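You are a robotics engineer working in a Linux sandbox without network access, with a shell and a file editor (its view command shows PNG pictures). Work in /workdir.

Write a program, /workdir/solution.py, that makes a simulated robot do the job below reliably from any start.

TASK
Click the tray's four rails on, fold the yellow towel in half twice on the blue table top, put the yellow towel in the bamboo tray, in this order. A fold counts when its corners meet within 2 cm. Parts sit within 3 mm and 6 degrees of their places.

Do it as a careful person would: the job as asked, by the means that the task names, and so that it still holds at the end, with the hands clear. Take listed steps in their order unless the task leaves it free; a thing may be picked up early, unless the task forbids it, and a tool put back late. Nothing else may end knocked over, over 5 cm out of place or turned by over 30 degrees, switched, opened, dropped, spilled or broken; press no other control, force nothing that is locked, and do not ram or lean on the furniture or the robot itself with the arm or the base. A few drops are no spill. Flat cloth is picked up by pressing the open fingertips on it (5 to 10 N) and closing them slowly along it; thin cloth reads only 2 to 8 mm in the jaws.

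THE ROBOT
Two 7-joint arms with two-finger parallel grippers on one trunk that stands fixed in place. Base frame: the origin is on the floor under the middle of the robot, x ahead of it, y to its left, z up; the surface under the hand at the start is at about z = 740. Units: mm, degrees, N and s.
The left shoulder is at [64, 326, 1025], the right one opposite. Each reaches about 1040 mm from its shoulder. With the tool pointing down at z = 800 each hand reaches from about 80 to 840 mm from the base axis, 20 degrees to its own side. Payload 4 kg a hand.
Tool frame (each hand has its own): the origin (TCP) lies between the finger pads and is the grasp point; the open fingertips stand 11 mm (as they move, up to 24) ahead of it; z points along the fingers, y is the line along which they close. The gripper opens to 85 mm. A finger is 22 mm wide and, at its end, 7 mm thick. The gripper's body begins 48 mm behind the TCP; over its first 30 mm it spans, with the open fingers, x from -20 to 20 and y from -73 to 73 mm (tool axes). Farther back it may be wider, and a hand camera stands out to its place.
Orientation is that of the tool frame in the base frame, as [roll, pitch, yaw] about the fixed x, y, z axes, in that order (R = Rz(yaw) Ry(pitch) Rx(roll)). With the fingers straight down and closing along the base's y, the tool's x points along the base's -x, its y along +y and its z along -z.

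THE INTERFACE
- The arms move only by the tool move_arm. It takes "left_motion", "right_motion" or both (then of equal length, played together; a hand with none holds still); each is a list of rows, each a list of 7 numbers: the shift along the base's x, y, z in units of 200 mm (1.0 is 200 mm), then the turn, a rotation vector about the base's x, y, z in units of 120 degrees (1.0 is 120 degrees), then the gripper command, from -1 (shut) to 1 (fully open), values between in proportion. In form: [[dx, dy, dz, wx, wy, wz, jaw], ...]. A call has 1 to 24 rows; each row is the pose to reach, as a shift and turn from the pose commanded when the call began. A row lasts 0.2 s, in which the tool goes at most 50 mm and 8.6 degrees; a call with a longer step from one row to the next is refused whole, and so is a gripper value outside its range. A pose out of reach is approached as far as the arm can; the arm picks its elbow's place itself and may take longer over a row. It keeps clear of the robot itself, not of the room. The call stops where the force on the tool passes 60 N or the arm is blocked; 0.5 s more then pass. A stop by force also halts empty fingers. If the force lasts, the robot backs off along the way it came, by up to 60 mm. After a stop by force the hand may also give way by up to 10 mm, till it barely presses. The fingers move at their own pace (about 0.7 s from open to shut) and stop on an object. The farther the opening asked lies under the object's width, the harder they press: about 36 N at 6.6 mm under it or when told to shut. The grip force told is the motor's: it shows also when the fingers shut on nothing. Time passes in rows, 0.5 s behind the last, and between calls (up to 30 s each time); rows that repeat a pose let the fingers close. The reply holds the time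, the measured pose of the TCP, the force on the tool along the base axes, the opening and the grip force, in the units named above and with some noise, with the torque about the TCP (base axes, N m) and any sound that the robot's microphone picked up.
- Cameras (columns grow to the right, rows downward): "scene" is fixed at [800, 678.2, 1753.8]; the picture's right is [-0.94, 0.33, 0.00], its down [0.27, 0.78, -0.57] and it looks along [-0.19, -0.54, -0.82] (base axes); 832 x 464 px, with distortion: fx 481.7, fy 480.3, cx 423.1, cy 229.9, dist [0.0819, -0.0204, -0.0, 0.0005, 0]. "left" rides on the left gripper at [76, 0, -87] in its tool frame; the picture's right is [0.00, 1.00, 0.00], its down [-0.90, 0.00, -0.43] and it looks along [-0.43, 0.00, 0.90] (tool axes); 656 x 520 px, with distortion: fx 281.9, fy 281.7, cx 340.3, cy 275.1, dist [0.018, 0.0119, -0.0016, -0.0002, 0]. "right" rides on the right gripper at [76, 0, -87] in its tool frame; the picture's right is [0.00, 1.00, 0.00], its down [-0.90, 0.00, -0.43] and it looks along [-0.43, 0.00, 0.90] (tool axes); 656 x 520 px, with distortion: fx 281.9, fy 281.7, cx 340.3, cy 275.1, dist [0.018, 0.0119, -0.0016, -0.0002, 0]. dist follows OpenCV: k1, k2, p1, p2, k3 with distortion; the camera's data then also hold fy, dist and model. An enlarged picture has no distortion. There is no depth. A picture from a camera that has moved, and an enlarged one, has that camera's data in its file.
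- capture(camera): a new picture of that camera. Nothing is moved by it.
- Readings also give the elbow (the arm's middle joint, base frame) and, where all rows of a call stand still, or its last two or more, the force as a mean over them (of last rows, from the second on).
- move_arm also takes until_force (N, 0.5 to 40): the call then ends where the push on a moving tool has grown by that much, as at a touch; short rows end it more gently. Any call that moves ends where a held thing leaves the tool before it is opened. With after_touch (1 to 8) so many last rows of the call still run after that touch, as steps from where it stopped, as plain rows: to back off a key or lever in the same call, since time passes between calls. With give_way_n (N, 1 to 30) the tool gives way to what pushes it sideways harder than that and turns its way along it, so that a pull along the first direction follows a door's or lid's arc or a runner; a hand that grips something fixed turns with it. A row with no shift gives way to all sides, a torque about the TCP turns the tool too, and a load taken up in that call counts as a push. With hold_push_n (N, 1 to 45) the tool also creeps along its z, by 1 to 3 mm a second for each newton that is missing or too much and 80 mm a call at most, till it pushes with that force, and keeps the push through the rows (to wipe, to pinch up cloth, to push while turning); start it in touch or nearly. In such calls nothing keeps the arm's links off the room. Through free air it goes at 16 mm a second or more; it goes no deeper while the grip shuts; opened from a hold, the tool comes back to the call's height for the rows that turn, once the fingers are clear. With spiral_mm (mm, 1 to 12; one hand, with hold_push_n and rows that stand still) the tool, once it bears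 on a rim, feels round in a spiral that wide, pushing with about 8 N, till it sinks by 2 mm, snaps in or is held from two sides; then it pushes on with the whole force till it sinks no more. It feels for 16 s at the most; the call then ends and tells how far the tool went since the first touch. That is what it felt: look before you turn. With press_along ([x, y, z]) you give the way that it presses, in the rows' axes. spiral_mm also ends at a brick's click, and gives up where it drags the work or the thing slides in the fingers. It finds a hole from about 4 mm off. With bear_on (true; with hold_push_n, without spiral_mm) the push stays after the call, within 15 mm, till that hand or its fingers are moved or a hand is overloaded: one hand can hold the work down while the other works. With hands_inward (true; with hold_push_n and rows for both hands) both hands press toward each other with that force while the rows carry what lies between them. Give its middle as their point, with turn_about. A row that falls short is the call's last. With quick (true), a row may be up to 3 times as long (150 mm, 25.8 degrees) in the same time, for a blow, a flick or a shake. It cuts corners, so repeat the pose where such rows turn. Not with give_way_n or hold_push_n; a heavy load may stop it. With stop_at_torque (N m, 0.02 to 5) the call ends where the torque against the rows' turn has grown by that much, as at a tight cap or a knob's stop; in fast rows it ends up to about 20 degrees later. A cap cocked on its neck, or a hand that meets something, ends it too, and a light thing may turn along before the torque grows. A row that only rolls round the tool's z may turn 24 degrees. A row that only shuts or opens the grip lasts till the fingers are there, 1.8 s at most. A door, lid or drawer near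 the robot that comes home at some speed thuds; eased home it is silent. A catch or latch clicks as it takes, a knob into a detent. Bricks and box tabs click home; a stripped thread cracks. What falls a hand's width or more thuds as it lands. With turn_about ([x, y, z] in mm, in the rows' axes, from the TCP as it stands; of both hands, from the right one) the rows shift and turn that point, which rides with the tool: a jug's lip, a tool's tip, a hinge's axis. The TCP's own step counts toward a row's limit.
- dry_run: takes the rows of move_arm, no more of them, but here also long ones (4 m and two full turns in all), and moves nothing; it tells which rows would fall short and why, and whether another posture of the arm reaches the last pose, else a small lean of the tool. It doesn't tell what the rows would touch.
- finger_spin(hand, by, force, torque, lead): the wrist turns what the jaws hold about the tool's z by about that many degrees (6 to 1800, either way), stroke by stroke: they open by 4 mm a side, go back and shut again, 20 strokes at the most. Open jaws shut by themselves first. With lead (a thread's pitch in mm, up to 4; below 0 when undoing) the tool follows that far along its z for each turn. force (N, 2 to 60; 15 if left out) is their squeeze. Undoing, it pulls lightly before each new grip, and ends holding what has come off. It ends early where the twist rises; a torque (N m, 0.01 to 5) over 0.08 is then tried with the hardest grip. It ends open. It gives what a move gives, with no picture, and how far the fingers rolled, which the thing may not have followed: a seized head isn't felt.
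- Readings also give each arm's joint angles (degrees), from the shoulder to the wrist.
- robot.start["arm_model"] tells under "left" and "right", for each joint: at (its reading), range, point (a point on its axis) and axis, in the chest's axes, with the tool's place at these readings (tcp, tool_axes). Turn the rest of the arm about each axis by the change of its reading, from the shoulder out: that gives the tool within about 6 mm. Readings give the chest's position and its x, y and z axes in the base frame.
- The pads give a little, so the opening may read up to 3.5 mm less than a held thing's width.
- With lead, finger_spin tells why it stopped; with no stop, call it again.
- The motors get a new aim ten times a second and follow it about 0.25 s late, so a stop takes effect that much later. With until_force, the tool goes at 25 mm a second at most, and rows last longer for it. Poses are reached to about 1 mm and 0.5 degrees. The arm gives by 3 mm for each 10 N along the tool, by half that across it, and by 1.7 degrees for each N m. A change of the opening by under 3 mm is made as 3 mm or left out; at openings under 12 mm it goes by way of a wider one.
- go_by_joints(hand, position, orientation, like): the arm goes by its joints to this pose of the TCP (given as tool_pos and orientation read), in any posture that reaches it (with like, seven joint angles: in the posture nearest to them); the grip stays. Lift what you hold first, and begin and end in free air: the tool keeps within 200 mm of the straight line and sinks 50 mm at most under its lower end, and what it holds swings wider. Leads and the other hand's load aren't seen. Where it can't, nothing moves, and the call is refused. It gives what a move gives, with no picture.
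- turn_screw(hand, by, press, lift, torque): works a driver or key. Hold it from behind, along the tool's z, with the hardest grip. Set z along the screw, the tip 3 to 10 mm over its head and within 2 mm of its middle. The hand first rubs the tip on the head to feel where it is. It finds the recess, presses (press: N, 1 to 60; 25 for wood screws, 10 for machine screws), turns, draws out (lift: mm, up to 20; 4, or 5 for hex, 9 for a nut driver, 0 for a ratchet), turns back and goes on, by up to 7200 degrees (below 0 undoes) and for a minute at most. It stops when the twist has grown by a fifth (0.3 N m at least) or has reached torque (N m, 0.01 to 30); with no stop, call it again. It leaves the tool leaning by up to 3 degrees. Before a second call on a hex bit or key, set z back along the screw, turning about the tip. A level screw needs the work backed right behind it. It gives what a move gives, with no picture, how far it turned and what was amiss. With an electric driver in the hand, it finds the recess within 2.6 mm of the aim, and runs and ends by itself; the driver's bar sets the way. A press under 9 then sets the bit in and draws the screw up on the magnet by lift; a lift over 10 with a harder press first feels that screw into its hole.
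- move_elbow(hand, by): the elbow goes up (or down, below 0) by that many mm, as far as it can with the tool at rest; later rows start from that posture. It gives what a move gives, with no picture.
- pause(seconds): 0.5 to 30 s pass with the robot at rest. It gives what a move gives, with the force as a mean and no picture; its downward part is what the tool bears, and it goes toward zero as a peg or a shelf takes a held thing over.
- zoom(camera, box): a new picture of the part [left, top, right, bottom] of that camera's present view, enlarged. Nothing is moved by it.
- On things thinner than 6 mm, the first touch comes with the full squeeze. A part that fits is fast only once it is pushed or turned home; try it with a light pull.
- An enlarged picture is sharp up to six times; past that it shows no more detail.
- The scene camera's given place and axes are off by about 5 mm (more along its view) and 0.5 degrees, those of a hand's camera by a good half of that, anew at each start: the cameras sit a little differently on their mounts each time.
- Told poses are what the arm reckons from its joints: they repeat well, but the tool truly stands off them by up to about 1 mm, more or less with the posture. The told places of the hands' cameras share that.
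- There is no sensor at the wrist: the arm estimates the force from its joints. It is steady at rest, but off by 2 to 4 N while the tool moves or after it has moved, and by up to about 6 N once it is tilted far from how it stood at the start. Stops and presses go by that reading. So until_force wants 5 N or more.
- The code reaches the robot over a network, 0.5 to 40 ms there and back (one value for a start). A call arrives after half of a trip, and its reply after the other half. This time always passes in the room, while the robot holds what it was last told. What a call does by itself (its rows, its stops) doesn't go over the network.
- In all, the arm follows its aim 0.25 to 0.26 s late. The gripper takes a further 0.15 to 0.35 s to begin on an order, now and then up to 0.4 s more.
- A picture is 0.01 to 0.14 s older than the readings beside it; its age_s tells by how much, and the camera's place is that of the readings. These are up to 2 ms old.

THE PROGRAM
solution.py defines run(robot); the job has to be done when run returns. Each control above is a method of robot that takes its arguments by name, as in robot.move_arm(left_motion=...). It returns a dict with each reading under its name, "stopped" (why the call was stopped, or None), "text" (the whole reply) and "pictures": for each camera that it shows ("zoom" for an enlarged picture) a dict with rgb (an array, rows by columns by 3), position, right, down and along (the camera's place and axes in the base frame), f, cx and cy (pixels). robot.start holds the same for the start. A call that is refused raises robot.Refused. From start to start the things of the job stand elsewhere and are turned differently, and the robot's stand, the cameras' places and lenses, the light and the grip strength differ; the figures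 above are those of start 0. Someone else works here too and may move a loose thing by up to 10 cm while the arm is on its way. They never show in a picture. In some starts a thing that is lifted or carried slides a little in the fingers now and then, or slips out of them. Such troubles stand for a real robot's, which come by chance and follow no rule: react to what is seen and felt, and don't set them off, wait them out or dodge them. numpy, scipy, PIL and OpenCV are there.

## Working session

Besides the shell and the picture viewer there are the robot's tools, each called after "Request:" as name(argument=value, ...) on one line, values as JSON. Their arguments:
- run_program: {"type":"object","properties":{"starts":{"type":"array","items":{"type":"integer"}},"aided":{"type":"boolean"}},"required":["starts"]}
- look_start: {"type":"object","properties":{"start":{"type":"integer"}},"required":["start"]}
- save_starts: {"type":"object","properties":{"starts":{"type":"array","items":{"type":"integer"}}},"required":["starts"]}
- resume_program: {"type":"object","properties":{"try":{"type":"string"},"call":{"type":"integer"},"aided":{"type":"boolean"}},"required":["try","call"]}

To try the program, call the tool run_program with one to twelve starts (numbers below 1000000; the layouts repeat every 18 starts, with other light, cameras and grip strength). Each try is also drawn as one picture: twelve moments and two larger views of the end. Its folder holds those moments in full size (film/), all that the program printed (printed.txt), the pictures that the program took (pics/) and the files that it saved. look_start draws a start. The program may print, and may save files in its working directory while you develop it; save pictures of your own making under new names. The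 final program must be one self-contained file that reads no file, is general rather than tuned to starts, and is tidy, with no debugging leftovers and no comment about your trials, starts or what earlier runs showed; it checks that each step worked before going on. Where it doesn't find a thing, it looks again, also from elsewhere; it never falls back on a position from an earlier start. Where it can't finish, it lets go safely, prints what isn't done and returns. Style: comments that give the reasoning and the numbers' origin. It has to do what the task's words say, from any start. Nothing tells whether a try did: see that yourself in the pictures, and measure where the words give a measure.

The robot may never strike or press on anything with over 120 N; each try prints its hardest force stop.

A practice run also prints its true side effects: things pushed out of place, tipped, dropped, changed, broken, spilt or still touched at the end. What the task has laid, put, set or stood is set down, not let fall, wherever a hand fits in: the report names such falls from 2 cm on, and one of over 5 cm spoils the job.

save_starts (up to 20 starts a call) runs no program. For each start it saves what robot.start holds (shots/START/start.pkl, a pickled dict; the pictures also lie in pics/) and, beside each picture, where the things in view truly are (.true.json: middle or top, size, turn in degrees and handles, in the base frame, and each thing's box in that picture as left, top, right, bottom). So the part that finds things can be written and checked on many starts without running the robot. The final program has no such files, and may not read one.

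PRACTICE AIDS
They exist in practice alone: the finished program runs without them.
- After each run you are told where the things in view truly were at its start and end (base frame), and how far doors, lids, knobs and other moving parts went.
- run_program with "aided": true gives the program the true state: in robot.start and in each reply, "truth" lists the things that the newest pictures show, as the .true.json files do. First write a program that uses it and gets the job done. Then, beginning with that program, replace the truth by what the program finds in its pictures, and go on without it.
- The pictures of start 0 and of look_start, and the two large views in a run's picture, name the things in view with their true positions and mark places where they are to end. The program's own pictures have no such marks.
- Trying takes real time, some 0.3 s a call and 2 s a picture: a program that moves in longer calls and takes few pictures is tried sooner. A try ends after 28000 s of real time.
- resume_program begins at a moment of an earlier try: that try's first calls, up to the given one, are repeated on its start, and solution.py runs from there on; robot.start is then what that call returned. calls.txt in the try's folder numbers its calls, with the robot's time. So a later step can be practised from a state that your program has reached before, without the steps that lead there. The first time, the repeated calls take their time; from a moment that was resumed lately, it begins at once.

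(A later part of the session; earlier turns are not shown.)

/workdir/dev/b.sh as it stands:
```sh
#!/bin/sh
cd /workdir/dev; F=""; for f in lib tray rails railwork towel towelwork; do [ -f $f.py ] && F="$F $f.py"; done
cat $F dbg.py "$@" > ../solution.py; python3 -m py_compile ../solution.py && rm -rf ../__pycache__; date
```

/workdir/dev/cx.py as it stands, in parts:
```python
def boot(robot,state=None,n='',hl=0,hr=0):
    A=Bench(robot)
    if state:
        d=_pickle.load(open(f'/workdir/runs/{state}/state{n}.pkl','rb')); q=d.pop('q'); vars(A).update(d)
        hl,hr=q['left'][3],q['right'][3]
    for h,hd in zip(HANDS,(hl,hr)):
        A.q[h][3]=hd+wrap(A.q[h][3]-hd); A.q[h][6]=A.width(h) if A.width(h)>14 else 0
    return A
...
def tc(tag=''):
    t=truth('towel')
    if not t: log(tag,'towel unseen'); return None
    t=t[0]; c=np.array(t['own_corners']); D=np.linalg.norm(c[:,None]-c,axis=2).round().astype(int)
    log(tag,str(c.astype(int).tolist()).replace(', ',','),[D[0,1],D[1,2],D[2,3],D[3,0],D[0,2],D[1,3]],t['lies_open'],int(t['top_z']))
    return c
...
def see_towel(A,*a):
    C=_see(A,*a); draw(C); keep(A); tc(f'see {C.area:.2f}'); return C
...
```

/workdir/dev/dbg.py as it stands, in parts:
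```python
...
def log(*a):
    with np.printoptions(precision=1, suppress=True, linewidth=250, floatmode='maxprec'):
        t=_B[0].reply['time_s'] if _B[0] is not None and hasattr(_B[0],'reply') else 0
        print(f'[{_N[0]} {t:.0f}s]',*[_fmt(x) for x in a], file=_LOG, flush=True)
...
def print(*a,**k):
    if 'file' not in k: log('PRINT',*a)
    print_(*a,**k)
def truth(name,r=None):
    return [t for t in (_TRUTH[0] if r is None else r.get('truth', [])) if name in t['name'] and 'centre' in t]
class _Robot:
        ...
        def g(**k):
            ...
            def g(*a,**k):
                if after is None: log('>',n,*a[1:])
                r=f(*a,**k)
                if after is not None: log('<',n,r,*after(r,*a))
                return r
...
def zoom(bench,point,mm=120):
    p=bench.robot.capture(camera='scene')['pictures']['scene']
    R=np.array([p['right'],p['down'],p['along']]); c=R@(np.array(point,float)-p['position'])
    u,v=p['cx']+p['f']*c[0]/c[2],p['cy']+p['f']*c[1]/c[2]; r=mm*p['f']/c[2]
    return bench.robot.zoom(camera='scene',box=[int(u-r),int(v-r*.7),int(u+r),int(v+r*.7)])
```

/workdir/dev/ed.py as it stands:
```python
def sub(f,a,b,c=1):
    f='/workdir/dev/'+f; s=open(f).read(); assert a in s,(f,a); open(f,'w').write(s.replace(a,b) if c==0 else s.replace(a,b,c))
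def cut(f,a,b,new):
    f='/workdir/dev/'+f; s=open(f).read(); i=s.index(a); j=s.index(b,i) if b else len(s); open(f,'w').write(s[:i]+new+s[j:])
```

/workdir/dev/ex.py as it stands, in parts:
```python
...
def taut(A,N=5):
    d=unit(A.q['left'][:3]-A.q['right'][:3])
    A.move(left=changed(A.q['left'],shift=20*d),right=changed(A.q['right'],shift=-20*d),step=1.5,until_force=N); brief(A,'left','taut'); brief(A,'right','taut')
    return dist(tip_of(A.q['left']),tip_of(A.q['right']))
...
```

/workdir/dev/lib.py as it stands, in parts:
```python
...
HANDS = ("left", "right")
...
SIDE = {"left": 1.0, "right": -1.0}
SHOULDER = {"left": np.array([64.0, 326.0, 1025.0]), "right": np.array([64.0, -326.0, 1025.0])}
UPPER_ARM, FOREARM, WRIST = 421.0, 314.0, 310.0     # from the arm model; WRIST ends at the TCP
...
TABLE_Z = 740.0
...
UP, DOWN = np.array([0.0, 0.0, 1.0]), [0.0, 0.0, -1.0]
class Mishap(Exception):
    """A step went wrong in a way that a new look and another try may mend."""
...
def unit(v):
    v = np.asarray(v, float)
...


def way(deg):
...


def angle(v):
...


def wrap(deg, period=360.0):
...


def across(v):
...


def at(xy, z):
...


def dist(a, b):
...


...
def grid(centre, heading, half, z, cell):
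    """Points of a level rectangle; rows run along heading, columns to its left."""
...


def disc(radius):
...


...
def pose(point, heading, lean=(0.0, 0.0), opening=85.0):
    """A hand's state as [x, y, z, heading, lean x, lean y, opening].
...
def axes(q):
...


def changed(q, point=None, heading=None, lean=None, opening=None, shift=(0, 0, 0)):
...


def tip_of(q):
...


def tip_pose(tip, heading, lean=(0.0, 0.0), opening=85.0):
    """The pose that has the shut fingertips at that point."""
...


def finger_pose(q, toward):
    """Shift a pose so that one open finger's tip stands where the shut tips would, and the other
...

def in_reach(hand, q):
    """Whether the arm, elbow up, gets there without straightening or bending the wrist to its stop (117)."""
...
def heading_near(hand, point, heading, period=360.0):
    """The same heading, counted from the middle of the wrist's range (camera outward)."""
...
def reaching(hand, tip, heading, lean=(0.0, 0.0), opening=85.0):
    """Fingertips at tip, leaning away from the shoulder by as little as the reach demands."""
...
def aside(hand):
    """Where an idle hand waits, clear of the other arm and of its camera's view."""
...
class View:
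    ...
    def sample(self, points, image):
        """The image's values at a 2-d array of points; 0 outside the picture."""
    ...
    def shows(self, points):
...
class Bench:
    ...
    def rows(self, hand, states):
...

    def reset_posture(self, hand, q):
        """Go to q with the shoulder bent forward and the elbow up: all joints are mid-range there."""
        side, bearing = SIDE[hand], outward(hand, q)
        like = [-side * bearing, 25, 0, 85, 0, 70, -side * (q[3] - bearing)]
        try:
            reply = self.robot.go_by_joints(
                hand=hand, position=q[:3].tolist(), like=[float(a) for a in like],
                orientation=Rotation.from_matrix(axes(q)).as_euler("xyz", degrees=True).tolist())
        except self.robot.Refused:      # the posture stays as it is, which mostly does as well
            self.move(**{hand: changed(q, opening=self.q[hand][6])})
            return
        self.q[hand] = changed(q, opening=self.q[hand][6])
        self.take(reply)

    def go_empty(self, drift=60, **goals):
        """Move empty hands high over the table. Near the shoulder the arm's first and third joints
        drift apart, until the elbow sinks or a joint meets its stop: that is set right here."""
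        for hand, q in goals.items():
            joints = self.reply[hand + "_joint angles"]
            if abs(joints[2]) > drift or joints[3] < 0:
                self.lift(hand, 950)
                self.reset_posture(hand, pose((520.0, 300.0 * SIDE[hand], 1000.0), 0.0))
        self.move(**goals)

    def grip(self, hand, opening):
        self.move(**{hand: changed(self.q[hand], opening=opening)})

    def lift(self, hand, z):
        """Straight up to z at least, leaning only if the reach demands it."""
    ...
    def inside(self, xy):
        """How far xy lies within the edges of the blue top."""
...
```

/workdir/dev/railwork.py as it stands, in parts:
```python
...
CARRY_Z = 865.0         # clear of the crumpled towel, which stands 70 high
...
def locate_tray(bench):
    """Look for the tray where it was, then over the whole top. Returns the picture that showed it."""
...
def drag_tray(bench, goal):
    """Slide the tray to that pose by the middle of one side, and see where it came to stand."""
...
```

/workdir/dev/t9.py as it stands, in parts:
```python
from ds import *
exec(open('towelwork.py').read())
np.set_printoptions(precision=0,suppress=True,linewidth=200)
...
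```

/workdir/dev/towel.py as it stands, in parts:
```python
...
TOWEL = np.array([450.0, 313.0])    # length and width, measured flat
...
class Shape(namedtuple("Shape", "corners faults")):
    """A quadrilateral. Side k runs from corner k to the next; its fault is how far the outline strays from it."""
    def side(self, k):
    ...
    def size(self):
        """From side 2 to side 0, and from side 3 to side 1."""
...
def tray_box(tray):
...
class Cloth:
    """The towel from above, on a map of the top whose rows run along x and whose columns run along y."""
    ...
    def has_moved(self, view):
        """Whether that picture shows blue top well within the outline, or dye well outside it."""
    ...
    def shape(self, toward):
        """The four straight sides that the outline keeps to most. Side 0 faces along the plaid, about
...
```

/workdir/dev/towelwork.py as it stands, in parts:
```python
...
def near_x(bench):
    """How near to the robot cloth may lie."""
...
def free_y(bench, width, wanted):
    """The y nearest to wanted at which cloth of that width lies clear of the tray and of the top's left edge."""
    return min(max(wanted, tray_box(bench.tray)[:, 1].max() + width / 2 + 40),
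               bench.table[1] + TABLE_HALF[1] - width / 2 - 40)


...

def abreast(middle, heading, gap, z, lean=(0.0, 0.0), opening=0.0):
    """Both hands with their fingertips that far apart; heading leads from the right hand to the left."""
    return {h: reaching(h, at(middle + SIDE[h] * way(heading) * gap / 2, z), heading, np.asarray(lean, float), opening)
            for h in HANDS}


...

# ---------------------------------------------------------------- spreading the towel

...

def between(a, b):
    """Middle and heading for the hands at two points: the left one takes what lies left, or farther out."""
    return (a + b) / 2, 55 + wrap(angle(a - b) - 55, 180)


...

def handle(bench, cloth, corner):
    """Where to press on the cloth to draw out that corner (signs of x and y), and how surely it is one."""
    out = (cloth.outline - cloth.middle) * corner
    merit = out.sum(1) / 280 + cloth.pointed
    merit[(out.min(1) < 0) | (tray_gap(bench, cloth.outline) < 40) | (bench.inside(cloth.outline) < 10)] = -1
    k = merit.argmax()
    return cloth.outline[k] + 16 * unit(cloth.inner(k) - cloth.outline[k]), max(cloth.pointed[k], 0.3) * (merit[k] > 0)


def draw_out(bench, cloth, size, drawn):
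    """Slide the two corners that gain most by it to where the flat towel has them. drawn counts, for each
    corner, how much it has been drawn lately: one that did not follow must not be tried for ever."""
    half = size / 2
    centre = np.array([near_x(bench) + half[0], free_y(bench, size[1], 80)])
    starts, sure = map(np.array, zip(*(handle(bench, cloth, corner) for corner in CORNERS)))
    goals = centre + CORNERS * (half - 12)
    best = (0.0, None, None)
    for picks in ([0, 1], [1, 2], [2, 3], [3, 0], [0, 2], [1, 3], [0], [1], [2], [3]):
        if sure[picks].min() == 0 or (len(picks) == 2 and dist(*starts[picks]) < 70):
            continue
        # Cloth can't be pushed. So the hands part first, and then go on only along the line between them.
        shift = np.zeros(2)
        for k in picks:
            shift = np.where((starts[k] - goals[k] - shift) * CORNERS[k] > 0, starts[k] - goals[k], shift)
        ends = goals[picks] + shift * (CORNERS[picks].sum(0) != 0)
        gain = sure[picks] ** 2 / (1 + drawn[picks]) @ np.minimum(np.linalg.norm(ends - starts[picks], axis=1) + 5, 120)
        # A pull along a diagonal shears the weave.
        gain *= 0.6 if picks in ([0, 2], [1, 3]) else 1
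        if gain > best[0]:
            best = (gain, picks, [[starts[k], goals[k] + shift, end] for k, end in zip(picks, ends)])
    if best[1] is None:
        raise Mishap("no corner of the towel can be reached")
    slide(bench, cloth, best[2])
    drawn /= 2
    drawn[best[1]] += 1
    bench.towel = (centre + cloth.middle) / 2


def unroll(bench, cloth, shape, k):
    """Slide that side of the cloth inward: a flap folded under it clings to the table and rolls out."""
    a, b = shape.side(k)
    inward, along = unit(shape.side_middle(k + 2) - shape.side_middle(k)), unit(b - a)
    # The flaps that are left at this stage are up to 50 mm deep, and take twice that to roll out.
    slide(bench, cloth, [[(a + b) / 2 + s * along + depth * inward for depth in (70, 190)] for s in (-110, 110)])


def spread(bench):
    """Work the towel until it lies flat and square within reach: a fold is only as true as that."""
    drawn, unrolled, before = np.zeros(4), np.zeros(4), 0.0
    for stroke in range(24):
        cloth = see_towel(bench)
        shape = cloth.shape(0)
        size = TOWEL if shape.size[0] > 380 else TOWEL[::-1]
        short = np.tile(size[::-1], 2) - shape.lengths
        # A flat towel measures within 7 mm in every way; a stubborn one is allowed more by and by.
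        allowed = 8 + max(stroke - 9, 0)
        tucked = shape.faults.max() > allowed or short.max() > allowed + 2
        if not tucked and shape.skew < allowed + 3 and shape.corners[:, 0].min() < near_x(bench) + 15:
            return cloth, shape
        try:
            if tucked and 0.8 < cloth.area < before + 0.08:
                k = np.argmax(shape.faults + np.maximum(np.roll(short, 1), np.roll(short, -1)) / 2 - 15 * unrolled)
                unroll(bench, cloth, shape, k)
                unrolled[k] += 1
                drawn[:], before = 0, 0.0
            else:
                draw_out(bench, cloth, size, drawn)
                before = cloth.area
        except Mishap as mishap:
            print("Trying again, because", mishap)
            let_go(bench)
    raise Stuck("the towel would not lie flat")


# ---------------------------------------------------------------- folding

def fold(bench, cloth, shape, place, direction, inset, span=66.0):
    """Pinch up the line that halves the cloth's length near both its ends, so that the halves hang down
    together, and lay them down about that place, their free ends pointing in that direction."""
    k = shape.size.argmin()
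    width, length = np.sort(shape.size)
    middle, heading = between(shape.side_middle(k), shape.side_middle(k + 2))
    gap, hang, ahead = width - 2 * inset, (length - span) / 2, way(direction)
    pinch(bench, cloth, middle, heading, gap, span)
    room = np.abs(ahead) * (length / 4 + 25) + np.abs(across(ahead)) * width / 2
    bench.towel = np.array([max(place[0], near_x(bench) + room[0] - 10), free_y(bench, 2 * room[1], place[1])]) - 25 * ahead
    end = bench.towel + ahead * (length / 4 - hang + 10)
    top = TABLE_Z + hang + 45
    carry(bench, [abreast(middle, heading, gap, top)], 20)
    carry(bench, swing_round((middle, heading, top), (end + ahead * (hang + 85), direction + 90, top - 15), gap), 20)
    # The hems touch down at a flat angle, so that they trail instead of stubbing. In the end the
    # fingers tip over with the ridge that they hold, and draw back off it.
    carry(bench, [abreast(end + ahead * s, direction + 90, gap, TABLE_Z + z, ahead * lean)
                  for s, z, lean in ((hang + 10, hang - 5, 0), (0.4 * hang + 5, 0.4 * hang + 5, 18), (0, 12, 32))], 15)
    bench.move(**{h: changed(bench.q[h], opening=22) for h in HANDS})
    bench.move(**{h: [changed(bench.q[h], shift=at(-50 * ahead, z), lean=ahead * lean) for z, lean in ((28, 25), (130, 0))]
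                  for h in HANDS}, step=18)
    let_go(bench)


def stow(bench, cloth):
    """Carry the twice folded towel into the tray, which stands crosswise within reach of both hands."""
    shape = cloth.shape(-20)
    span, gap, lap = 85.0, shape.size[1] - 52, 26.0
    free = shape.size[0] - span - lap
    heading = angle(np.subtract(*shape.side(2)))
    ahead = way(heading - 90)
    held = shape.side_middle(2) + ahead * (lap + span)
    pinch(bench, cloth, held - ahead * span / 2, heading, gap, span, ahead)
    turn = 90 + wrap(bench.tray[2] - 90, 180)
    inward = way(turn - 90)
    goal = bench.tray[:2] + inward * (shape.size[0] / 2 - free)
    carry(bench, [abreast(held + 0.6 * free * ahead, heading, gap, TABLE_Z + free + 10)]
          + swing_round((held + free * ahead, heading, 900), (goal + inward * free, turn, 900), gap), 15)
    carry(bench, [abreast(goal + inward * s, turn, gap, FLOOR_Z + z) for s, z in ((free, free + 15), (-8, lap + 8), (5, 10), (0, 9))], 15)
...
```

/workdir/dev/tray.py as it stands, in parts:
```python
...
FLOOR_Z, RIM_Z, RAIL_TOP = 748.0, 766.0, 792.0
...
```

```bash
cd /workdir/dev; python3 - <<'E'
exec(open('ed.py').read())
sub('lib.py','''    def reset_posture(self, hand, q):''','''    def can_do(self, stations):
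        """Whether the arms would get through these poses, one for each hand named at each station."""
        try:
            reply = self.robot.dry_run(**{h + "_motion": self.rows(h, [s[h] for s in stations]) for h in stations[0]})
        except self.robot.Refused:
            return False
        return reply["text"].startswith("every row is in reach")

    def reset_posture(self, hand, q):''')
sub('lib.py','''                self.reset_posture(hand, pose((520.0, 300.0 * SIDE[hand], 1000.0), 0.0))
        self.move(**goals)
''','''                self.reset_posture(hand, pose((520.0, 300.0 * SIDE[hand], 1000.0), 0.0))
        if len(goals) == 1 or self.can_do([goals]):
            self.move(**goals)
        else:       # they might meet on the way, so the one that goes toward its own side goes first
            for hand in sorted(goals, key=lambda h: SIDE[h] * (self.q[h][1] - goals[h][1])):
                self.move(**{hand: goals[hand]})
''')
cut('towelwork.py','def abreast(','# ---------------------------------------------------------------- spreading','''def hover(bench, poses):
    """Bring the hands named 110 mm over these poses, with the other one out of the way."""
    bench.go_empty(30, **{h: changed(poses[h], shift=(0, 0, 110)) if h in poses else aside(h) for h in HANDS})


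def carry(bench, stations, step=18.0):
    """Take the held cloth through these poses of the hands, and make sure that it is still held."""
    bench.move(**{h: [s[h] for s in stations] for h in stations[0]}, step=step)
    if min(bench.width(h) for h in stations[0]) < 0.7:
        raise Mishap("the cloth slipped from the fingers")


def let_go(bench):
    """Open the hands and draw them back. One that is blocked by the other gets a second turn."""
    for hand in 2 * HANDS:
        try:
            if bench.q[hand][6] < 30:
                bench.grip(hand, 50)
            q = bench.q[hand]
            if q[2] < CARRY_Z:
                bench.move(**{hand: reaching(hand, tip_of(q) + [0, 15 * SIDE[hand], CARRY_Z + 40 - q[2]], q[3], q[4:6], q[6])})
        except Mishap:
            pass


''')
cut('towelwork.py','def between(','def handle(','''def plan_slide(bench, tracks):
    """For one or two tracks of equal length: the poses of the hands that can follow them, or None."""
    if len(tracks) == 2:        # the left hand rather takes what lies left, or farther out
        tracks = sorted(tracks, key=lambda t: -np.mean(t, axis=0) @ way(55))
        choices = [dict(zip(HANDS, order)) for order in (tracks, tracks[::-1])]
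    else:
        choices = [{h: tracks[0]} for h in sorted(HANDS, key=lambda h: dist(SHOULDER[h][:2], np.mean(tracks[0], axis=0)))]
    for choice in choices:
        line = choice["left"][0] - choice["right"][0] if len(choice) == 2 else np.array([0.0, 200.0])
        # Side by side the hands need 150 mm; for less they lean apart.
        lean = max(0.0, 150 - np.linalg.norm(line)) / 4 * unit(line)
        plan = {h: [reaching(h, at(xy, TABLE_Z + 8), heading_near(h, track[0], angle(line) - 90, 180), -SIDE[h] * lean, 0)
                    for xy in track] for h, track in choice.items()}
        over = {h: changed(plan[h][0], shift=(0, 0, 110)) if h in plan else aside(h) for h in HANDS}
        if bench.can_do([{**over, "left": bench.q["left"]}, over]
                        + [{**over, **{h: plan[h][i] for h in plan}} for i in range(len(tracks[0]))]):
            return plan
    return None


def slide(bench, cloth, plan):
    """Press shut fingertips on the cloth with 7 N and slide them along, after a last look that it still
    lies as it did. A pinch near a corner would curl it for good; a fingertip just slips once it is taut."""
    hover(bench, {h: plan[h][0] for h in plan})
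    if cloth.has_moved(bench.look(max(plan))):
        raise Mishap("the towel has been moved")
    bench.move(**{h: plan[h][0] for h in plan})
    bench.move(**{h: bench.q[h] for h in plan}, rest=6, hold_push_n=7, press_along=DOWN)
    bench.move(**{h: [changed(q, shift=(bench.q[h][2] - plan[h][0][2]) * UP) for q in plan[h][1:]] for h in plan},
               step=12, hold_push_n=7, press_along=DOWN)
    bench.move(**{h: changed(plan[h][-1], shift=(0, 0, 110)) for h in plan})
    bench.move(**{h: changed(bench.q[h], opening=85) for h in plan})


''')
sub('towelwork.py','''    best = (0.0, None, None)
''','''    strokes = []
''')
cut('towelwork.py','''        if gain > best[0]:''','''def unroll(''','''        strokes.append((gain, picks, [[starts[k], goals[k] + shift, end] for k, end in zip(picks, ends)]))
    for _, picks, tracks in sorted(strokes, key=lambda stroke: -stroke[0]):
        plan = plan_slide(bench, tracks)
        if plan:
            drawn /= 2
            drawn[picks] += 1
            slide(bench, cloth, plan)
            bench.towel = (centre + cloth.middle) / 2
            return
    raise Mishap("no corner of the towel can be reached")


''')
sub('towelwork.py','''    slide(bench, cloth, [[(a + b) / 2 + s * along + depth * inward for depth in (70, 190)] for s in (-110, 110)])
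''','''    for spots in ((-110, 110), (0,)):
        plan = plan_slide(bench, [[(a + b) / 2 + s * along + depth * inward for depth in (70, 190)] for s in spots])
        if plan:
            return slide(bench, cloth, plan)
''')
sub('towelwork.py','''                unroll(bench, cloth, shape, k)
                unrolled[k] += 1
                drawn[:], before = 0, 0.0
''','''                unrolled[k] += 1
                drawn[:], before = 0, 0.0
                unroll(bench, cloth, shape, k)
''')
cut('towelwork.py','# ---------------------------------------------------------------- folding',None,'''# ---------------------------------------------------------------- folding

# How a hand holds an edge: its fingertips lie depth behind that edge and inset within the side edge.
# turn is its heading less that of the line from the right hand to the left.
Hold = namedtuple("Hold", "depth inset turn")
P = dict(depth=42.0, inset=20.0, margin=12.0, tilt=2.5, zlean=dict(left=40.0, right=40.0), zend=10.0, short=0.0, wopen=40.0,
         bite=26.0, al=18.0, slean=0.0, left2=30.0)


def find_corner(bench, view, guess, outward):
    """The corner of the cloth, within 50 mm of guess, that points in that direction."""
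    level = grid(guess, angle(outward), (70, 50), TABLE_Z + 2, 1.0)
    reddish = (view.sample(level, view.red) > 0.22) & view.shows(level) & (bench.inside(level) > 3)
    labels, count = ndimage.label(ndimage.binary_opening(reddish, disc(1)))
    dye = np.bincount(labels[view.sample(level, view.dyed) > 0.5], minlength=count + 2)[1:]
    points = level[labels == 1 + dye.argmax()][:, :2]
    reach = (points - guess) @ unit(outward)
    if dye.max() < 200 or reach.max() > 66:
        raise Mishap("a corner of the towel is not where it should be")
    # The middle of the outermost 4 mm of a right-angled corner lies 3 mm behind its point.
    return points[reach > reach.max() - 4].mean(0) + 3 * unit(outward)


def gripping(hand, hold, tip, heading, lean=(0.0, 0.0), opening=0.0):
    return reaching(hand, tip, heading + hold.turn, np.asarray(lean, float), opening)


def astride(hand, hold, corner, heading, inward):
    """The open jaws with one fingertip on the cloth and the other on the top, just off the edge.
    They lean a little, so that the outer one surely reaches the top."""
    spot = corner + hold.depth * inward - SIDE[hand] * hold.inset * way(heading)
    return finger_pose(gripping(hand, hold, at(spot, TABLE_Z + 8), heading, P['tilt'] * inward, hold.depth + P['margin']), -inward)


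def pinch_edge(bench, holds, corners, heading, inward):
    """Take an edge near its corners: one finger pins the cloth, the other sweeps the edge up against it.
    Each hand goes by its own camera, whose error then cancels when it lays that corner on another."""
    hover(bench, {h: astride(h, holds[h], corners[h], heading, inward) for h in holds})
    seen = {h: find_corner(bench, bench.look(h), corners[h], SIDE[h] * way(heading) - inward) for h in holds}
    if max(dist(seen[h], corners[h]) for h in holds) > 18:
        raise Mishap("the towel has been moved")
    bench.move(**{h: astride(h, holds[h], seen[h], heading, inward) for h in holds})
    bench.move(**{h: bench.q[h] for h in holds}, rest=6, hold_push_n=12)
    bench.move(**{h: [changed(bench.q[h], opening=w, shift=at(inward, 0) * (bench.q[h][6] - w) / 2)
                      for w in np.linspace(bench.q[h][6] - 4, 0, 11)] for h in holds}, rest=2, hold_push_n=12)
    if min(bench.width(h) for h in holds) < 0.7:
        raise Mishap("the fingers missed the cloth")
    return seen


def holding(holds, corners, heading, ahead, place, lean=0.0):
    """Both hands in the upright planes that run ahead from these corners. place(hold) tells how far and how high."""
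    station = {}
    for hand, hold in holds.items():
        far, high = place(hold)
        spot = corners[hand] - SIDE[hand] * hold.inset * way(heading) + far * ahead
        station[hand] = gripping(hand, hold, at(spot, TABLE_Z + high), heading, lean * ahead)
    return station


def ends(middle, heading, width):
    return {h: middle + SIDE[h] * way(heading) * width / 2 for h in HANDS}


def hang_up(bench, holds, corners, heading, inward, goal, length, floor=0.0):
    """Peel the cloth off the top by its held edge, and swing it round until it hangs over the goal
    (middle and heading of its lower edge). The hands keep their distance."""
    sense = np.sign(inward @ across(way(heading)))
    start, width = (corners["left"] + corners["right"]) / 2, dist(*corners.values())
    stations = []
    for share, rise in ((0.0, 0.15), (0.15, 0.45), (0.4, 0.75), (0.7, 1.0), (1.0, 1.0)):
        turned = heading + share * (goal[1] - heading)
        middle = start + share * (goal[0] - start) + inward * (45 + 0.35 * length * rise) * (1 - share)
        stations.append(holding(holds, ends(middle, turned, width), turned, sense * across(way(turned)),
                                lambda hold: (0.0, rise * (length - hold.depth + floor + 30))))
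    return stations


def fold_over(bench, holds, corners, heading, ahead, length):
    """Lay the lower half of the hanging cloth ahead from about these corners, and the upper half back
    on it. Turning an edge over would leave the held part tucked under; this way it keeps its face up."""
    half = length / 2

    def arc(degrees):       # round the crease, with a little slack
        return lambda hold: (half + 0.97 * (half - hold.depth) * way(degrees)[0], 4 + 0.97 * (half - hold.depth) * way(degrees)[1])

    # The lower edge touches down at a flat angle, so that it trails instead of stubbing.
    carry(bench, [holding(holds, corners, heading, ahead, place) for place in (
        lambda hold: (25.0, length - hold.depth - 5), lambda hold: (half + 50, half - hold.depth - 8), arc(100), arc(135))], 15)
    corners = {h: find_corner(bench, bench.look(h), corners[h], SIDE[h] * way(heading) - ahead) for h in HANDS}
    dbg_corners(bench, corners)
    final = {h: holding(holds, corners, heading, ahead, lambda hold: (hold.depth + P['short'], P['zend']), -P['zlean'][h] if holds[h].depth != P['bite'] else P['slean'])[h] for h in HANDS}
    before = {h: holding(holds, corners, heading, ahead, arc(158), 0.5 * (final[h][4:6] @ ahead))[h] for h in HANDS}
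    carry(bench, [before, final], 12)
    release(bench, final, -ahead)


def release(bench, poses, outward):
    """Open with the inner finger still, so that the held edge springs flat, and rise."""
    bench.move(**{h: [finger_pose(changed(q, opening=w), outward) for w in np.linspace(12, P['wopen'], 4)] for h, q in poses.items()})
    dbg_mark(bench, "open")
    bench.move(**{h: changed(bench.q[h], shift=(0, 0, 110)) for h in poses}, step=20)
    bench.move(**{h: reaching(h, tip_of(bench.q[h]), bench.q[h][3], opening=85) for h in poses})


def first_fold(bench, shape):
    """Take the left hem, and leave the towel with both hems toward the robot."""
    far, near = shape.side(1)
    heading = angle(far - near)
    inward = -across(way(heading))
    holds = {h: Hold(P['depth'], P['inset'], 0.0) for h in HANDS}
    corners = pinch_edge(bench, holds, {"left": far, "right": near}, heading, inward)
    # The right hand needs 160 mm beside the tray for the second fold.
    middle, ahead = np.array([near_x(bench) + 25, free_y(bench, TOWEL[1] + 120, 60) + 60]), way(0)
    carry(bench, hang_up(bench, holds, corners, heading, inward, (middle - 45 * ahead, 90), TOWEL[0]), 20)
    fold_over(bench, holds, ends(middle, 90, dist(*corners.values())), 90, ahead, TOWEL[0])
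    bench.towel = middle + ahead * TOWEL[0] / 4


def second_fold(bench, shape):
    """Take the right edge, and leave the towel with its corners away from the robot. A pinch would shift
    the two loose corners against each other. So the left hand lifts the edge at the crease, and the
    right hand goes under it there, runs along it, and takes both corners flat between its pads."""
    corner, crease = shape.side(3)
    heading = angle(crease - corner)
    along, inward = way(heading), across(way(heading))
    holds = {"left": Hold(42.0, 26.0, 0.0)}
    crease = pinch_edge(bench, holds, {"left": crease}, heading, inward)["left"]
    carry(bench, [{"left": changed(bench.q["left"], shift=at(-8 * along, 55))}], 12)

    def scoop(far, depth, opening, rise=0.0):
        # At 58 degrees the open knuckles just clear the top; the lower finger is 7 mm thick.
        tip = at(corner + far * along + depth * inward, TABLE_Z + 7 + rise)
        return finger_pose(tip_pose(tip, heading - 180, 58 * inward, opening), inward)

    entry = dist(corner, crease) - 124
    bench.move(right=[scoop(entry, -30, 70, 150), scoop(entry, -15, 70)])
    seen = find_corner(bench, bench.look("right"), corner, -along - inward)
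    dbg_corners(bench, {"right": seen})
    corner = corner + along * ((seen - corner) @ along)
    bench.move(right=[scoop(dist(corner, crease) - 124, P['bite'] + 8, 70), scoop(P['al'], P['bite'], 50)], step=8)
    bench.move(right=[scoop(P['al'], P['bite'], w) for w in (40, 30, 22, 14, 6, 0)], rest=2)
    if bench.width("right") < 1.6:      # two layers read 2.3
        raise Mishap("the fingers did not get both corners")
    dbg_scoop(bench, along, inward)
    holds = {"left": Hold(P['left2'], 26.0, 0.0), "right": Hold(P['bite'], P['al'] - 5, -180.0)}
    corners = {"left": crease, "right": corner + 5 * along}
    middle, ahead = np.array([near_x(bench) + 175, free_y(bench, TOWEL[0] / 2 + 60, 100)]), way(180)
    stations = hang_up(bench, holds, corners, heading, inward, (middle - 45 * ahead, 90), TOWEL[1])
    for station, lean in zip(stations, (48, 32, 18, 8)):       # the right hand comes upright by and by
        q = station["right"]
        station["right"] = reaching("right", tip_of(q), q[3], lean * across(way(q[3] + 180)), 0)
    carry(bench, stations, 20)
    fold_over(bench, holds, ends(middle, 90, dist(*corners.values())), 90, ahead, TOWEL[1])
    bench.towel = middle + ahead * TOWEL[1] / 4


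def stow(bench, shape):
    """Carry the twice folded towel by its last crease into the tray, which stands crosswise."""
    left, right = shape.side(2)
    heading, length = angle(left - right), shape.size[0]
    inward = -across(way(heading))
    holds = {"left": Hold(48.0, 26.0, 0.0), "right": Hold(48.0, 26.0, -180.0)}
    corners = pinch_edge(bench, holds, {"left": left, "right": right}, heading, inward)
    turn = 90 + wrap(bench.tray[2] - 90, 180)
    ahead = across(way(turn))
    goal = ends(bench.tray[:2] - ahead * length / 2, turn, dist(*corners.values()))
    floor, hang = FLOOR_Z - TABLE_Z, length - 48

    def over_tray(far, high, lean=0.0):
        return holding(holds, goal, turn, ahead, lambda hold: (far, high), lean)

    carry(bench, [holding(holds, corners, heading, inward, lambda hold: place) for place in ((48 + hang / 2, 0.9 * hang), (hang + 20, hang + 85))]
          + [over_tray(20, hang + 85), over_tray(20, floor + hang + 5)], 15)
    final = over_tray(hang, floor + 6)
    carry(bench, [over_tray(55, floor + hang - 12), over_tray(hang + 3, floor + 22), final], 12)
    release(bench, final, ahead)
    bench.towel = bench.tray[:2]
''')
E
cat > x5.py <<'E'
def TC(A):
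    A.robot.capture(camera='scene'); t=truth('towel')
    return np.array(t[0]['own_corners']) if t else np.zeros((4,3))
def show(A,tag):
    c=TC(A); D=np.linalg.norm(c[:,None]-c,axis=2).round().astype(int); t=truth('towel')
    log(tag,str((c-[0,0,740]).round().astype(int).tolist()).replace(', ',','),[D[0,1],D[1,2],D[2,3],D[3,0],D[0,2],D[1,3]],'w',A.width('left'),A.width('right'),'tips',str([(tip_of(A.q[h])-[0,0,740]).round().astype(int).tolist() for h in HANDS]).replace(', ',','),'top',t and int(t[0]['top_z']-740)); return c
def dbg_corners(A,C): log('   corners',list(C.values()))
def dbg_mark(A,t):
    show(A,'  '+t)
    if PICS:
        for h in HANDS: A.robot.zoom(camera=h,box=[200,195,480,405])
def dbg_scoop(A,e,d): show(A,'  scooped')
PICS=0
_carry=carry
def carry(b,st,step=18.):
    _carry(b,st,step); show(b,'  carried')
_pe=pinch_edge
def pinch_edge(b,*a):
    r=_pe(b,*a); show(b,'  pinched'); log('   corners',list(r.values())); return r
def fold_stage(A,S):
    first_fold(A,S)
    C=see_towel(A,360); S=C.shape(0); log('FOLD1',S.lengths,S.faults,S.skew)
    second_fold(A,S)
    C=see_towel(A,300); S=C.shape(0); log('FOLD2',S.lengths,S.faults,S.skew)
    locate_tray(A)
    if A.tray_home is None: A.tray_home=A.tray.copy()
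    drag_tray(A,np.array([max(near_x(A)+90,480),-225,A.tray[2]+wrap(90-A.tray[2],180)]))
    C=see_towel(A,300)
    stow(A,C.shape(0))
    C=see_towel(A,300); S=C.shape(0); log('STOWED',S.lengths,S.faults,S.corners.mean(0),A.tray)
def towel_stage(A):
    over=tray_box(A.tray)[:,1].max()+160
    if over>12:
        if A.tray_home is None: A.tray_home=A.tray.copy()
        drag_tray(A,A.tray-[0,over,0])
    C,S=spread(A); log('SPREAD',S.lengths,S.faults,S.skew)
    fold_stage(A,S)
E
sed -i '/^trace(.press_down/d' cx.py
cat > x9.py <<'E'
def run(robot):
  global PICS; PICS=1
  try:
    A=boot(robot,'051_start71',182); C=Cloth(A,A.look('right')); S=C.shape(0); P['zlean']['right']=15.
    fold_stage(A,S)
  except Exception: log('FAILED',_tb.format_exc())
E
./b.sh cx.py x5.py x9.py
cat > offl.py <<'E'
# offline walk through the fold routines with a fake robot: reach and wrist roll
import re,sys
src=''.join(open(f'/workdir/dev/{f}.py').read() for f in 'lib tray rails railwork towel towelwork'.split()); exec(src)
def arm(hand,q):
    z=axes(q)[:,2]; w=q[:3]-WRIST*z; line=w-SHOULDER[hand]; span=np.linalg.norm(line); line/=span
    a=np.arccos(np.clip((span**2+FOREARM**2-UPPER_ARM**2)/(2*span*FOREARM),-1,1)); f=line*np.cos(a)-unit(UP-line[2]*line)*np.sin(a)
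    x0=unit(f-(f@z)*z); x=axes(q)[:,0]
    return w,w-FOREARM*f,span,np.degrees(np.arccos(f@z)),np.degrees(np.arctan2(np.cross(x,x0)@z,x@x0))
class Fake(Bench):
    def __init__(s,table,tray): s.table=np.array(table,float); s.tray=np.array(tray,float); s.q={h:aside(h) for h in HANDS}
    def width(s,h): return 2.5
    def look(s,h): return None
    def go_empty(s,drift=0,**g): s.move(**g)
    def move(s,step=0,rest=0,**g):
        P_={h:np.atleast_2d(g[h]) for h in HANDS if h in g}; n=len(next(iter(P_.values())))
        for i in (range(n) if n<6 or len(P_)==2 and P_['left'][0][6]==0 else [n-1]):
            for h in P_: s.q[h]=P_[h][i]
            A={h:arm(h,s.q[h]) for h in HANDS}
            pts={h:np.vstack([np.linspace(A[h][1],A[h][0],12),np.linspace(A[h][0],s.q[h][:3],12)]) for h in HANDS}
            print(' | '.join('%4d %4d %3d h%4d l%3d %3d sp%3d b%3d r%4d'%(*(tip_of(s.q[h])-[0,0,740]),s.q[h][3],*s.q[h][4:6],*A[h][2:]) for h in HANDS),'gap %d'%np.linalg.norm(pts['left'][:,None]-pts['right'],axis=2).min())
def find_corner(b,v,g,o): return g
def dbg_corners(*a): pass
dbg_mark=dbg_scoop=dbg_corners
R=lambda x0,x1,y0,y1:Shape(np.array([[x1,y0],[x1,y1],[x0,y1],[x0,y0]],float),np.zeros(4))
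if __name__=='__main__':
    B=Fake((571,-65),(598,-316,92)); print('F1'); first_fold(B,R(390,703,-122,328)); m=B.towel
    print('F2'); second_fold(B,R(m[0]-112,m[0]+112,m[1]-156,m[1]+156)); m=B.towel; B.tray=np.array([480,-225,90.])
    print('ST'); stow(B,R(m[0]-80,m[0]+80,m[1]-112,m[1]+112))
E
python3 offl.py
```

```text
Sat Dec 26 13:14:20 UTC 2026
F1
 683  312 111 h   0 l  0  -2 sp639 b 69 r  -1 |  410  312 112 h   0 l  0   0 sp745 b102 r -61 gap 95
 683  312   1 h   0 l  0  -2 sp621 b 56 r  -1 |  410  312   2 h   0 l  0   0 sp729 b 86 r -62 gap 152
 683  312   1 h   0 l  0  -2 sp621 b 56 r  -1 |  410  312   2 h   0 l  0   0 sp729 b 86 r -62 gap 152
 683  285   1 h   0 l  0  -2 sp621 b 56 r   0 |  410  285   2 h   0 l  0   0 sp705 b 75 r -61 gap 153
 683  259  65 h   0 l  0   0 sp633 b 64 r   6 |  410  259  65 h   0 l  0   0 sp689 b 75 r -59 gap 120
 652  235 197 h  13 l  0   0 sp644 b 78 r  22 |  387  171 197 h  13 l  0   0 sp642 b 78 r -43 gap 114
 586  240 328 h  36 l  0   0 sp650 b 92 r  45 |  365   80 328 h  36 l  0   0 sp631 b 90 r -17 gap 194
 484  267 438 h  62 l  0   0 sp646 b105 r  70 |  360   24 438 h  62 l  1   1 sp661 b105 r  13 gap 267
 370  290 438 h  90 l  0   0 sp576 b102 r  96 |  370   17 438 h  90 l  1   1 sp662 b105 r  41 gap 273
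 440  290 403 h  90 l  0   0 sp588 b 96 r  95 |  440   17 403 h  90 l  0   0 sp681 b105 r  47 gap 273
 690  290 175 h  90 l  0   0 sp665 b 80 r  93 |  690   17 175 h  90 l  7   3 sp703 b 80 r  61 gap 274
 609  290 178 h  90 l  0   0 sp591 b 69 r  93 |  609   17 178 h  90 l  0   0 sp683 b 84 r  57 gap 273
 514  290 129 h  90 l  0   0 sp485 b 52 r  94 |  514   17 129 h  90 l  0   0 sp594 b 64 r  52 gap 273
 475  290  70 h  90 l-20   0 sp536 b 68 r  93 |  475   17  70 h  90 l-20   0 sp635 b 80 r  60 gap 273
 457  290  10 h  90 l-40   0 sp609 b 87 r  92 |  457   17  10 h  90 l-40   0 sp698 b102 r  62 gap 273
 452  290  13 h  90 l-40   0 sp604 b 87 r  92 |  452   17  13 h  90 l-40   0 sp694 b101 r  62 gap 273
 448  290  16 h  90 l-40   0 sp600 b 87 r  92 |  448   17  16 h  90 l-40   0 sp690 b101 r  62 gap 273
 444  290  18 h  90 l-40   0 sp595 b 86 r  92 |  444   17  18 h  90 l-40   0 sp687 b100 r  62 gap 273
 439  290  20 h  90 l-40   0 sp591 b 86 r  92 |  439   17  20 h  90 l-40   0 sp683 b 99 r  62 gap 273
 439  290 130 h  90 l-40   0 sp600 b 98 r  92 |  439   17 130 h  90 l-40   0 sp690 b109 r  58 gap 273
 439  290 130 h  90 l  0   0 sp418 b 46 r  95 |  439   17 130 h  90 l  0   0 sp540 b 58 r  47 gap 273
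F2
 613   13 111 h   0 l  0   2 sp659 b 74 r  31 |  400 -400 256 h   0 l  0   0 sp459 b 68 r  12 gap 452
 613   13   1 h   0 l  0   2 sp641 b 61 r  31 |  400 -400 256 h   0 l  0   0 sp459 b 68 r  12 gap 452
 613   13   1 h   0 l  0   2 sp641 b 61 r  31 |  400 -400 256 h   0 l  0   0 sp459 b 68 r  12 gap 452
 613   40   1 h   0 l  0   2 sp628 b 59 r  29 |  400 -400 256 h   0 l  0   0 sp459 b 68 r  12 gap 476
 605   40  56 h   0 l  0   2 sp627 b 64 r  30 |  400 -400 256 h   0 l  0   0 sp459 b 68 r  12 gap 473
 605   40  56 h   0 l  0   2 sp627 b 64 r  30 |  515   -5 182 h-180 l  0  58 sp459 b 62 r-132 gap 108
 605   40  56 h   0 l  0   2 sp627 b 64 r  30 |  515    9  32 h-180 l  0  58 sp460 b 57 r-111 gap 109
 605   40  56 h   0 l  0   2 sp627 b 64 r  30 |  515   58  32 h-180 l  0  58 sp468 b 55 r-112 gap 95
 605   40  56 h   0 l  0   2 sp627 b 64 r  30 |  433   41  25 h-180 l  0  58 sp387 b 57 r -95 gap 178
 605   40  56 h   0 l  0   2 sp627 b 64 r  30 |  433   24   7 h-180 l  0  58 sp388 b 57 r -92 gap 185
 613   59  46 h   0 l  0   0 sp618 b 60 r  25 |  433   59  47 h-180 l  0  48 sp394 b 44 r-111 gap 181
 623  113 140 h  13 l  0   0 sp627 b 70 r  34 |  448   71 142 h-166 l -7  31 sp501 b 49 r-166 gap 180
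 629  164 234 h  36 l  0   0 sp653 b 83 r  51 |  483   58 237 h-144 l-10  14 sp628 b 80 r-172 gap 180
 623  190 313 h  62 l  0   0 sp680 b 96 r  76 |  542   29 317 h-117 l -5   4 sp706 b104 r-151 gap 180
 610  183 313 h  90 l  0   0 sp670 b 94 r 104 |  610    3 317 h -90 l  5   3 sp704 b 95 r-121 gap 181
 540  183 278 h  90 l  0   0 sp594 b 80 r 106 |  540    3 282 h -90 l  0   0 sp666 b 90 r-124 gap 180
 358  183 118 h  90 l  0   0 sp367 b 41 r 115 |  358    3 122 h -90 l  0   0 sp474 b 50 r-138 gap 180
 429  183 124 h  90 l  0   0 sp429 b 46 r 111 |  430    3 128 h -90 l  0   0 sp523 b 56 r-131 gap 180
 495  183  90 h  90 l  0   0 sp475 b 46 r 108 |  498    3  93 h -90 l  0   0 sp563 b 57 r-127 gap 180
 522  183  49 h  90 l 20   0 sp380 b 12 r 149 |  525    3  51 h -90 l  0   0 sp576 b 54 r-125 gap 180
 535  183  10 h  90 l 40   0 sp293 b 41 r -89 |  539    3  10 h -90 l  0   0 sp581 b 51 r-124 gap 181
 539  183  13 h  90 l 40   0 sp297 b 39 r -90 |  545    3   9 h -90 l  0   0 sp585 b 51 r-124 gap 181
 543  183  16 h  90 l 40   0 sp301 b 38 r -90 |  549    3   9 h -90 l  0   0 sp589 b 52 r-124 gap 181
 547  183  18 h  90 l 40   0 sp304 b 38 r -91 |  554    3   8 h -90 l  0   0 sp593 b 52 r-123 gap 181
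 552  183  20 h  90 l 40   0 sp308 b 37 r -92 |  559    3   7 h -90 l  0   0 sp597 b 53 r-123 gap 181
 552  183 130 h  90 l 40   0 sp324 b 20 r-125 |  559    3 117 h -90 l  0   0 sp617 b 66 r-123 gap 181
 552  183 130 h  90 l  0   0 sp539 b 58 r 106 |  559    3 117 h -90 l  0   0 sp617 b 66 r-123 gap 180
ST
 425  186 110 h  90 l  2   0 sp406 b 40 r 113 |  425   14 110 h -90 l  2   0 sp510 b 50 r-135 gap 172
 425  186   0 h  90 l  2   0 sp376 b 20 r 114 |  425   14   0 h -90 l  2   0 sp487 b 35 r-136 gap 172
 425  186   0 h  90 l  2   0 sp376 b 20 r 114 |  425   14   0 h -90 l  2   0 sp487 b 35 r-136 gap 172
 455  186   0 h  90 l  2   0 sp404 b 24 r 112 |  455   14   0 h -90 l  2   0 sp509 b 38 r-134 gap 172
 510  186 100 h  90 l  0   0 sp491 b 49 r 107 |  510   14 100 h -90 l  0   0 sp581 b 60 r-127 gap 172
 538  186 197 h  90 l  0   0 sp552 b 67 r 106 |  538   14 197 h -90 l  0   0 sp633 b 77 r-125 gap 172
 540 -139 197 h  90 l  0   0 sp709 b 92 r 134 |  540 -311 197 h -90 l  0   0 sp536 b 65 r -91 gap 172
 540 -139 125 h  90 l  0   0 sp687 b 80 r 134 |  540 -311 125 h -90 l  0   0 sp507 b 54 r -91 gap 172
 505 -139 108 h  90 l  0   0 sp659 b 73 r 136 |  505 -311 108 h -90 l  0   0 sp468 b 48 r -91 gap 172
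 445 -139  30 h  90 l  0   0 sp606 b 56 r 140 |  445 -311  30 h -90 l  0   0 sp389 b 29 r -92 gap 172
 448 -139  14 h  90 l  0   0 sp606 b 55 r 140 |  448 -311  14 h -90 l  0   0 sp389 b 26 r -92 gap 172
 442 -139  13 h  90 l  0   0 sp602 b 54 r 140 |  442 -311  13 h -90 l  0   0 sp383 b 25 r -92 gap 172
 437 -139  13 h  90 l  0   0 sp599 b 54 r 141 |  437 -311  13 h -90 l  0   0 sp378 b 25 r -92 gap 172
 432 -139  12 h  90 l  0   0 sp596 b 53 r 141 |  432 -311  12 h -90 l  0   0 sp374 b 24 r -92 gap 172
 428 -139  11 h  90 l  0   0 sp593 b 53 r 141 |  428 -311  11 h -90 l  0   0 sp369 b 23 r -92 gap 172
 428 -139 121 h  90 l  0   0 sp614 b 66 r 141 |  428 -311 121 h -90 l  0   0 sp402 b 44 r -92 gap 172
 428 -139 121 h  90 l  0   0 sp614 b 66 r 141 |  428 -311 121 h -90 l  0   0 sp402 b 44 r -92 gap 172
```

```bash
cd /workdir/dev; python3 - <<'E'
exec(open('ed.py').read())
sub('towelwork.py','''def hover(bench, poses):
    """Bring the hands named 110 mm over these poses, with the other one out of the way."""
    bench.go_empty(30, **{h: changed(poses[h], shift=(0, 0, 110)) if''','''def hover(bench, poses, height=110.0):
    """Bring the hands named over these poses, with the other one out of the way."""
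    bench.go_empty(30, **{h: changed(poses[h], shift=height * UP) if''')
sub('towelwork.py','''corners[h], heading, inward) for h in holds})
    seen''','''corners[h], heading, inward) for h in holds}, 70)
    seen''')
sub('towelwork.py','((0.0, 0.15), (0.15, 0.45), (0.4, 0.75), (0.7, 1.0), (1.0, 1.0))','((0.0, 0.12), (0.3, 0.4), (0.6, 0.7), (0.85, 1.0), (1.0, 1.0))')
sub('towelwork.py','(48, 32, 18, 8)','(52, 42, 28, 12)')
sub('towelwork.py','+ width / 2 + 40),','+ width / 2 + 30),')
sub('towelwork.py','free_y(bench, size[1], 80)','free_y(bench, size[1], 50)')
sub('towelwork.py','''        if not tucked and shape.skew < allowed + 3 and shape.corners[:, 0].min() < near_x(bench) + 15:
''','''        placed = shape.corners[:, 0].min() < near_x(bench) + 15 and in_reach("right", pose(at(shape.corners[2], 830), 0))
        if not tucked and shape.skew < allowed + 3 and placed:
''')
sub('x5.py','max()+160','max()+195')
sub('x5.py','over>12','over>15')
sub('x9.py','''C=Cloth(A,A.look('right')); S=C.shape(0); P['zlean']['right']=15.
    fold_stage(A,S)''','''P['zlean']['right']=15.
    towel_stage(A)''')
sub('offl.py','(598,-316,92)','(598,-350,92)'); sub('offl.py','-122,328','-165,285')
E
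python3 offl.py | sed -n '2,10p;33,37p'; ./b.sh cx.py x5.py x9.py
```

```text
 683  269  71 h   0 l  0  -2 sp631 b 64 r   2 |  410  269  71 h   0 l  0  -2 sp711 b 85 r -60 gap 117
 683  269   1 h   0 l  0  -2 sp622 b 56 r   2 |  410  269   1 h   0 l  0  -2 sp703 b 76 r -60 gap 150
 683  269   1 h   0 l  0  -2 sp622 b 56 r   2 |  410  269   1 h   0 l  0  -2 sp703 b 76 r -60 gap 150
 683  242   1 h   0 l  0  -2 sp624 b 56 r   4 |  410  242   1 h   0 l  0  -2 sp680 b 70 r -59 gap 149
 683  221  52 h   0 l  0   0 sp635 b 63 r   9 |  410  221  52 h   0 l  0   0 sp655 b 67 r -57 gap 127
 615  221 175 h  27 l  0   0 sp604 b 70 r  37 |  371   97 175 h  27 l  0   0 sp569 b 66 r -27 gap 181
 520  234 306 h  54 l  0   0 sp586 b 83 r  65 |  360   13 306 h  54 l  0   0 sp574 b 82 r   5 gap 248
 428  247 438 h  76 l  0   0 sp613 b103 r  88 |  364  -18 438 h  76 l  0   0 sp649 b105 r  30 gap 272
 370  256 438 h  90 l  0   0 sp579 b102 r 102 |  370  -16 438 h  90 l  0   0 sp653 b106 r  44 gap 273
 605    6  56 h   0 l  0   2 sp645 b 67 r  32 |  433  -10   7 h-180 l  0  58 sp384 b 57 r -91 gap 185
 613   22  37 h   0 l  0   0 sp633 b 62 r  28 |  433   22  38 h-180 l  0  52 sp381 b 50 r-102 gap 181
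 628  104 125 h  27 l  0   0 sp630 b 69 r  48 |  468   23 126 h-153 l-19  37 sp534 b 65 r-142 gap 180
 627  161 219 h  54 l  0   0 sp644 b 80 r  70 |  521   16 221 h-126 l-22  16 sp676 b 97 r-149 gap 180
 617  183 313 h  76 l  0   0 sp676 b 95 r  90 |  575    8 317 h-103 l -3   8 sp703 b100 r-133 gap 183
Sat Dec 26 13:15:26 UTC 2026
```

Request:
resume_program(try="051_start71", call=182, aided=true)

```text
start 71: the program ran to its end; ended at 365 s after 43 calls; force stops 0; side effects: none; picture: runs/059_start71/film.png
truly, at the start (base frame, mm): bamboo tray middle [598.0, -316.0, 758.0], turned 92.0 degrees; long tray rail middle [381.0, 124.0, 747.0], turned 102.0 degrees; long tray rail middle [365.0, 356.0, 747.0], turned -120.0 degrees; short tray rail middle [432.0, 240.0, 753.0], turned -1.0 degrees; short tray rail middle [639.0, 174.0, 747.0], turned -108.0 degrees; yellow towel middle [519.0, -41.0, 760.0], its own corners [[458.0, 59.0, 741.0], [455.0, -84.0, 741.0], [633.0, -103.0, 741.0], [579.0, 87.0, 741.0]], 22% lying open; blue table top top [571.0, -65.0, 740.0], turned 90.0 degrees; bamboo tray top [598.0, -316.0, 748.0], turned -88.0 degrees; cutlery divider middle [411.0, 510.0, 795.0], turned -90.0 degrees; cutlery holder middle [508.0, 510.0, 784.0], turned -90.0 degrees; cutlery divider middle [375.0, 510.0, 795.0], turned -90.0 degrees; divider packing middle [393.0, 510.0, 752.0], turned -90.0 degrees; drain bung middle [313.0, 510.0, 751.0], turned -90.0 degrees; glass prong middle [485.0, 595.0, 801.0], turned -90.0 degrees; glass prong middle [529.0, 595.0, 801.0], turned -90.0 degrees; glass prong middle [441.0, 595.0, 801.0], turned -90.0 degrees
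truly, at the end (base frame, mm): bamboo tray middle [598.0, -316.0, 758.0], turned 92.0 degrees; long tray rail middle [602.0, -422.0, 779.0], turned 92.0 degrees; long tray rail middle [593.0, -210.0, 779.0], turned 92.0 degrees; short tray rail middle [455.0, -322.0, 779.0], turned -88.0 degrees; short tray rail middle [741.0, -311.0, 779.0], turned -88.0 degrees; yellow towel middle [585.0, 82.0, 742.0], its own corners [[390.0, 280.0, 741.0], [475.0, -164.0, 741.0], [779.0, -110.0, 741.0], [701.0, 310.0, 741.0]], 97% lying open; blue table top top [571.0, -65.0, 740.0], turned 90.0 degrees; bamboo tray top [598.0, -316.0, 748.0], turned -88.0 degrees; cutlery holder middle [508.0, 510.0, 784.0], turned -90.0 degrees; cutlery divider middle [411.0, 510.0, 795.0], turned -90.0 degrees; cutlery divider middle [375.0, 510.0, 795.0], turned -90.0 degrees; divider packing middle [393.0, 510.0, 752.0], turned -90.0 degrees; glass prong middle [529.0, 595.0, 801.0], turned -90.0 degrees; glass prong middle [485.0, 595.0, 801.0], turned -90.0 degrees; drain bung middle [313.0, 510.0, 751.0], turned -90.0 degrees; glass prong middle [441.0, 595.0, 801.0], turned -90.0 degrees
```

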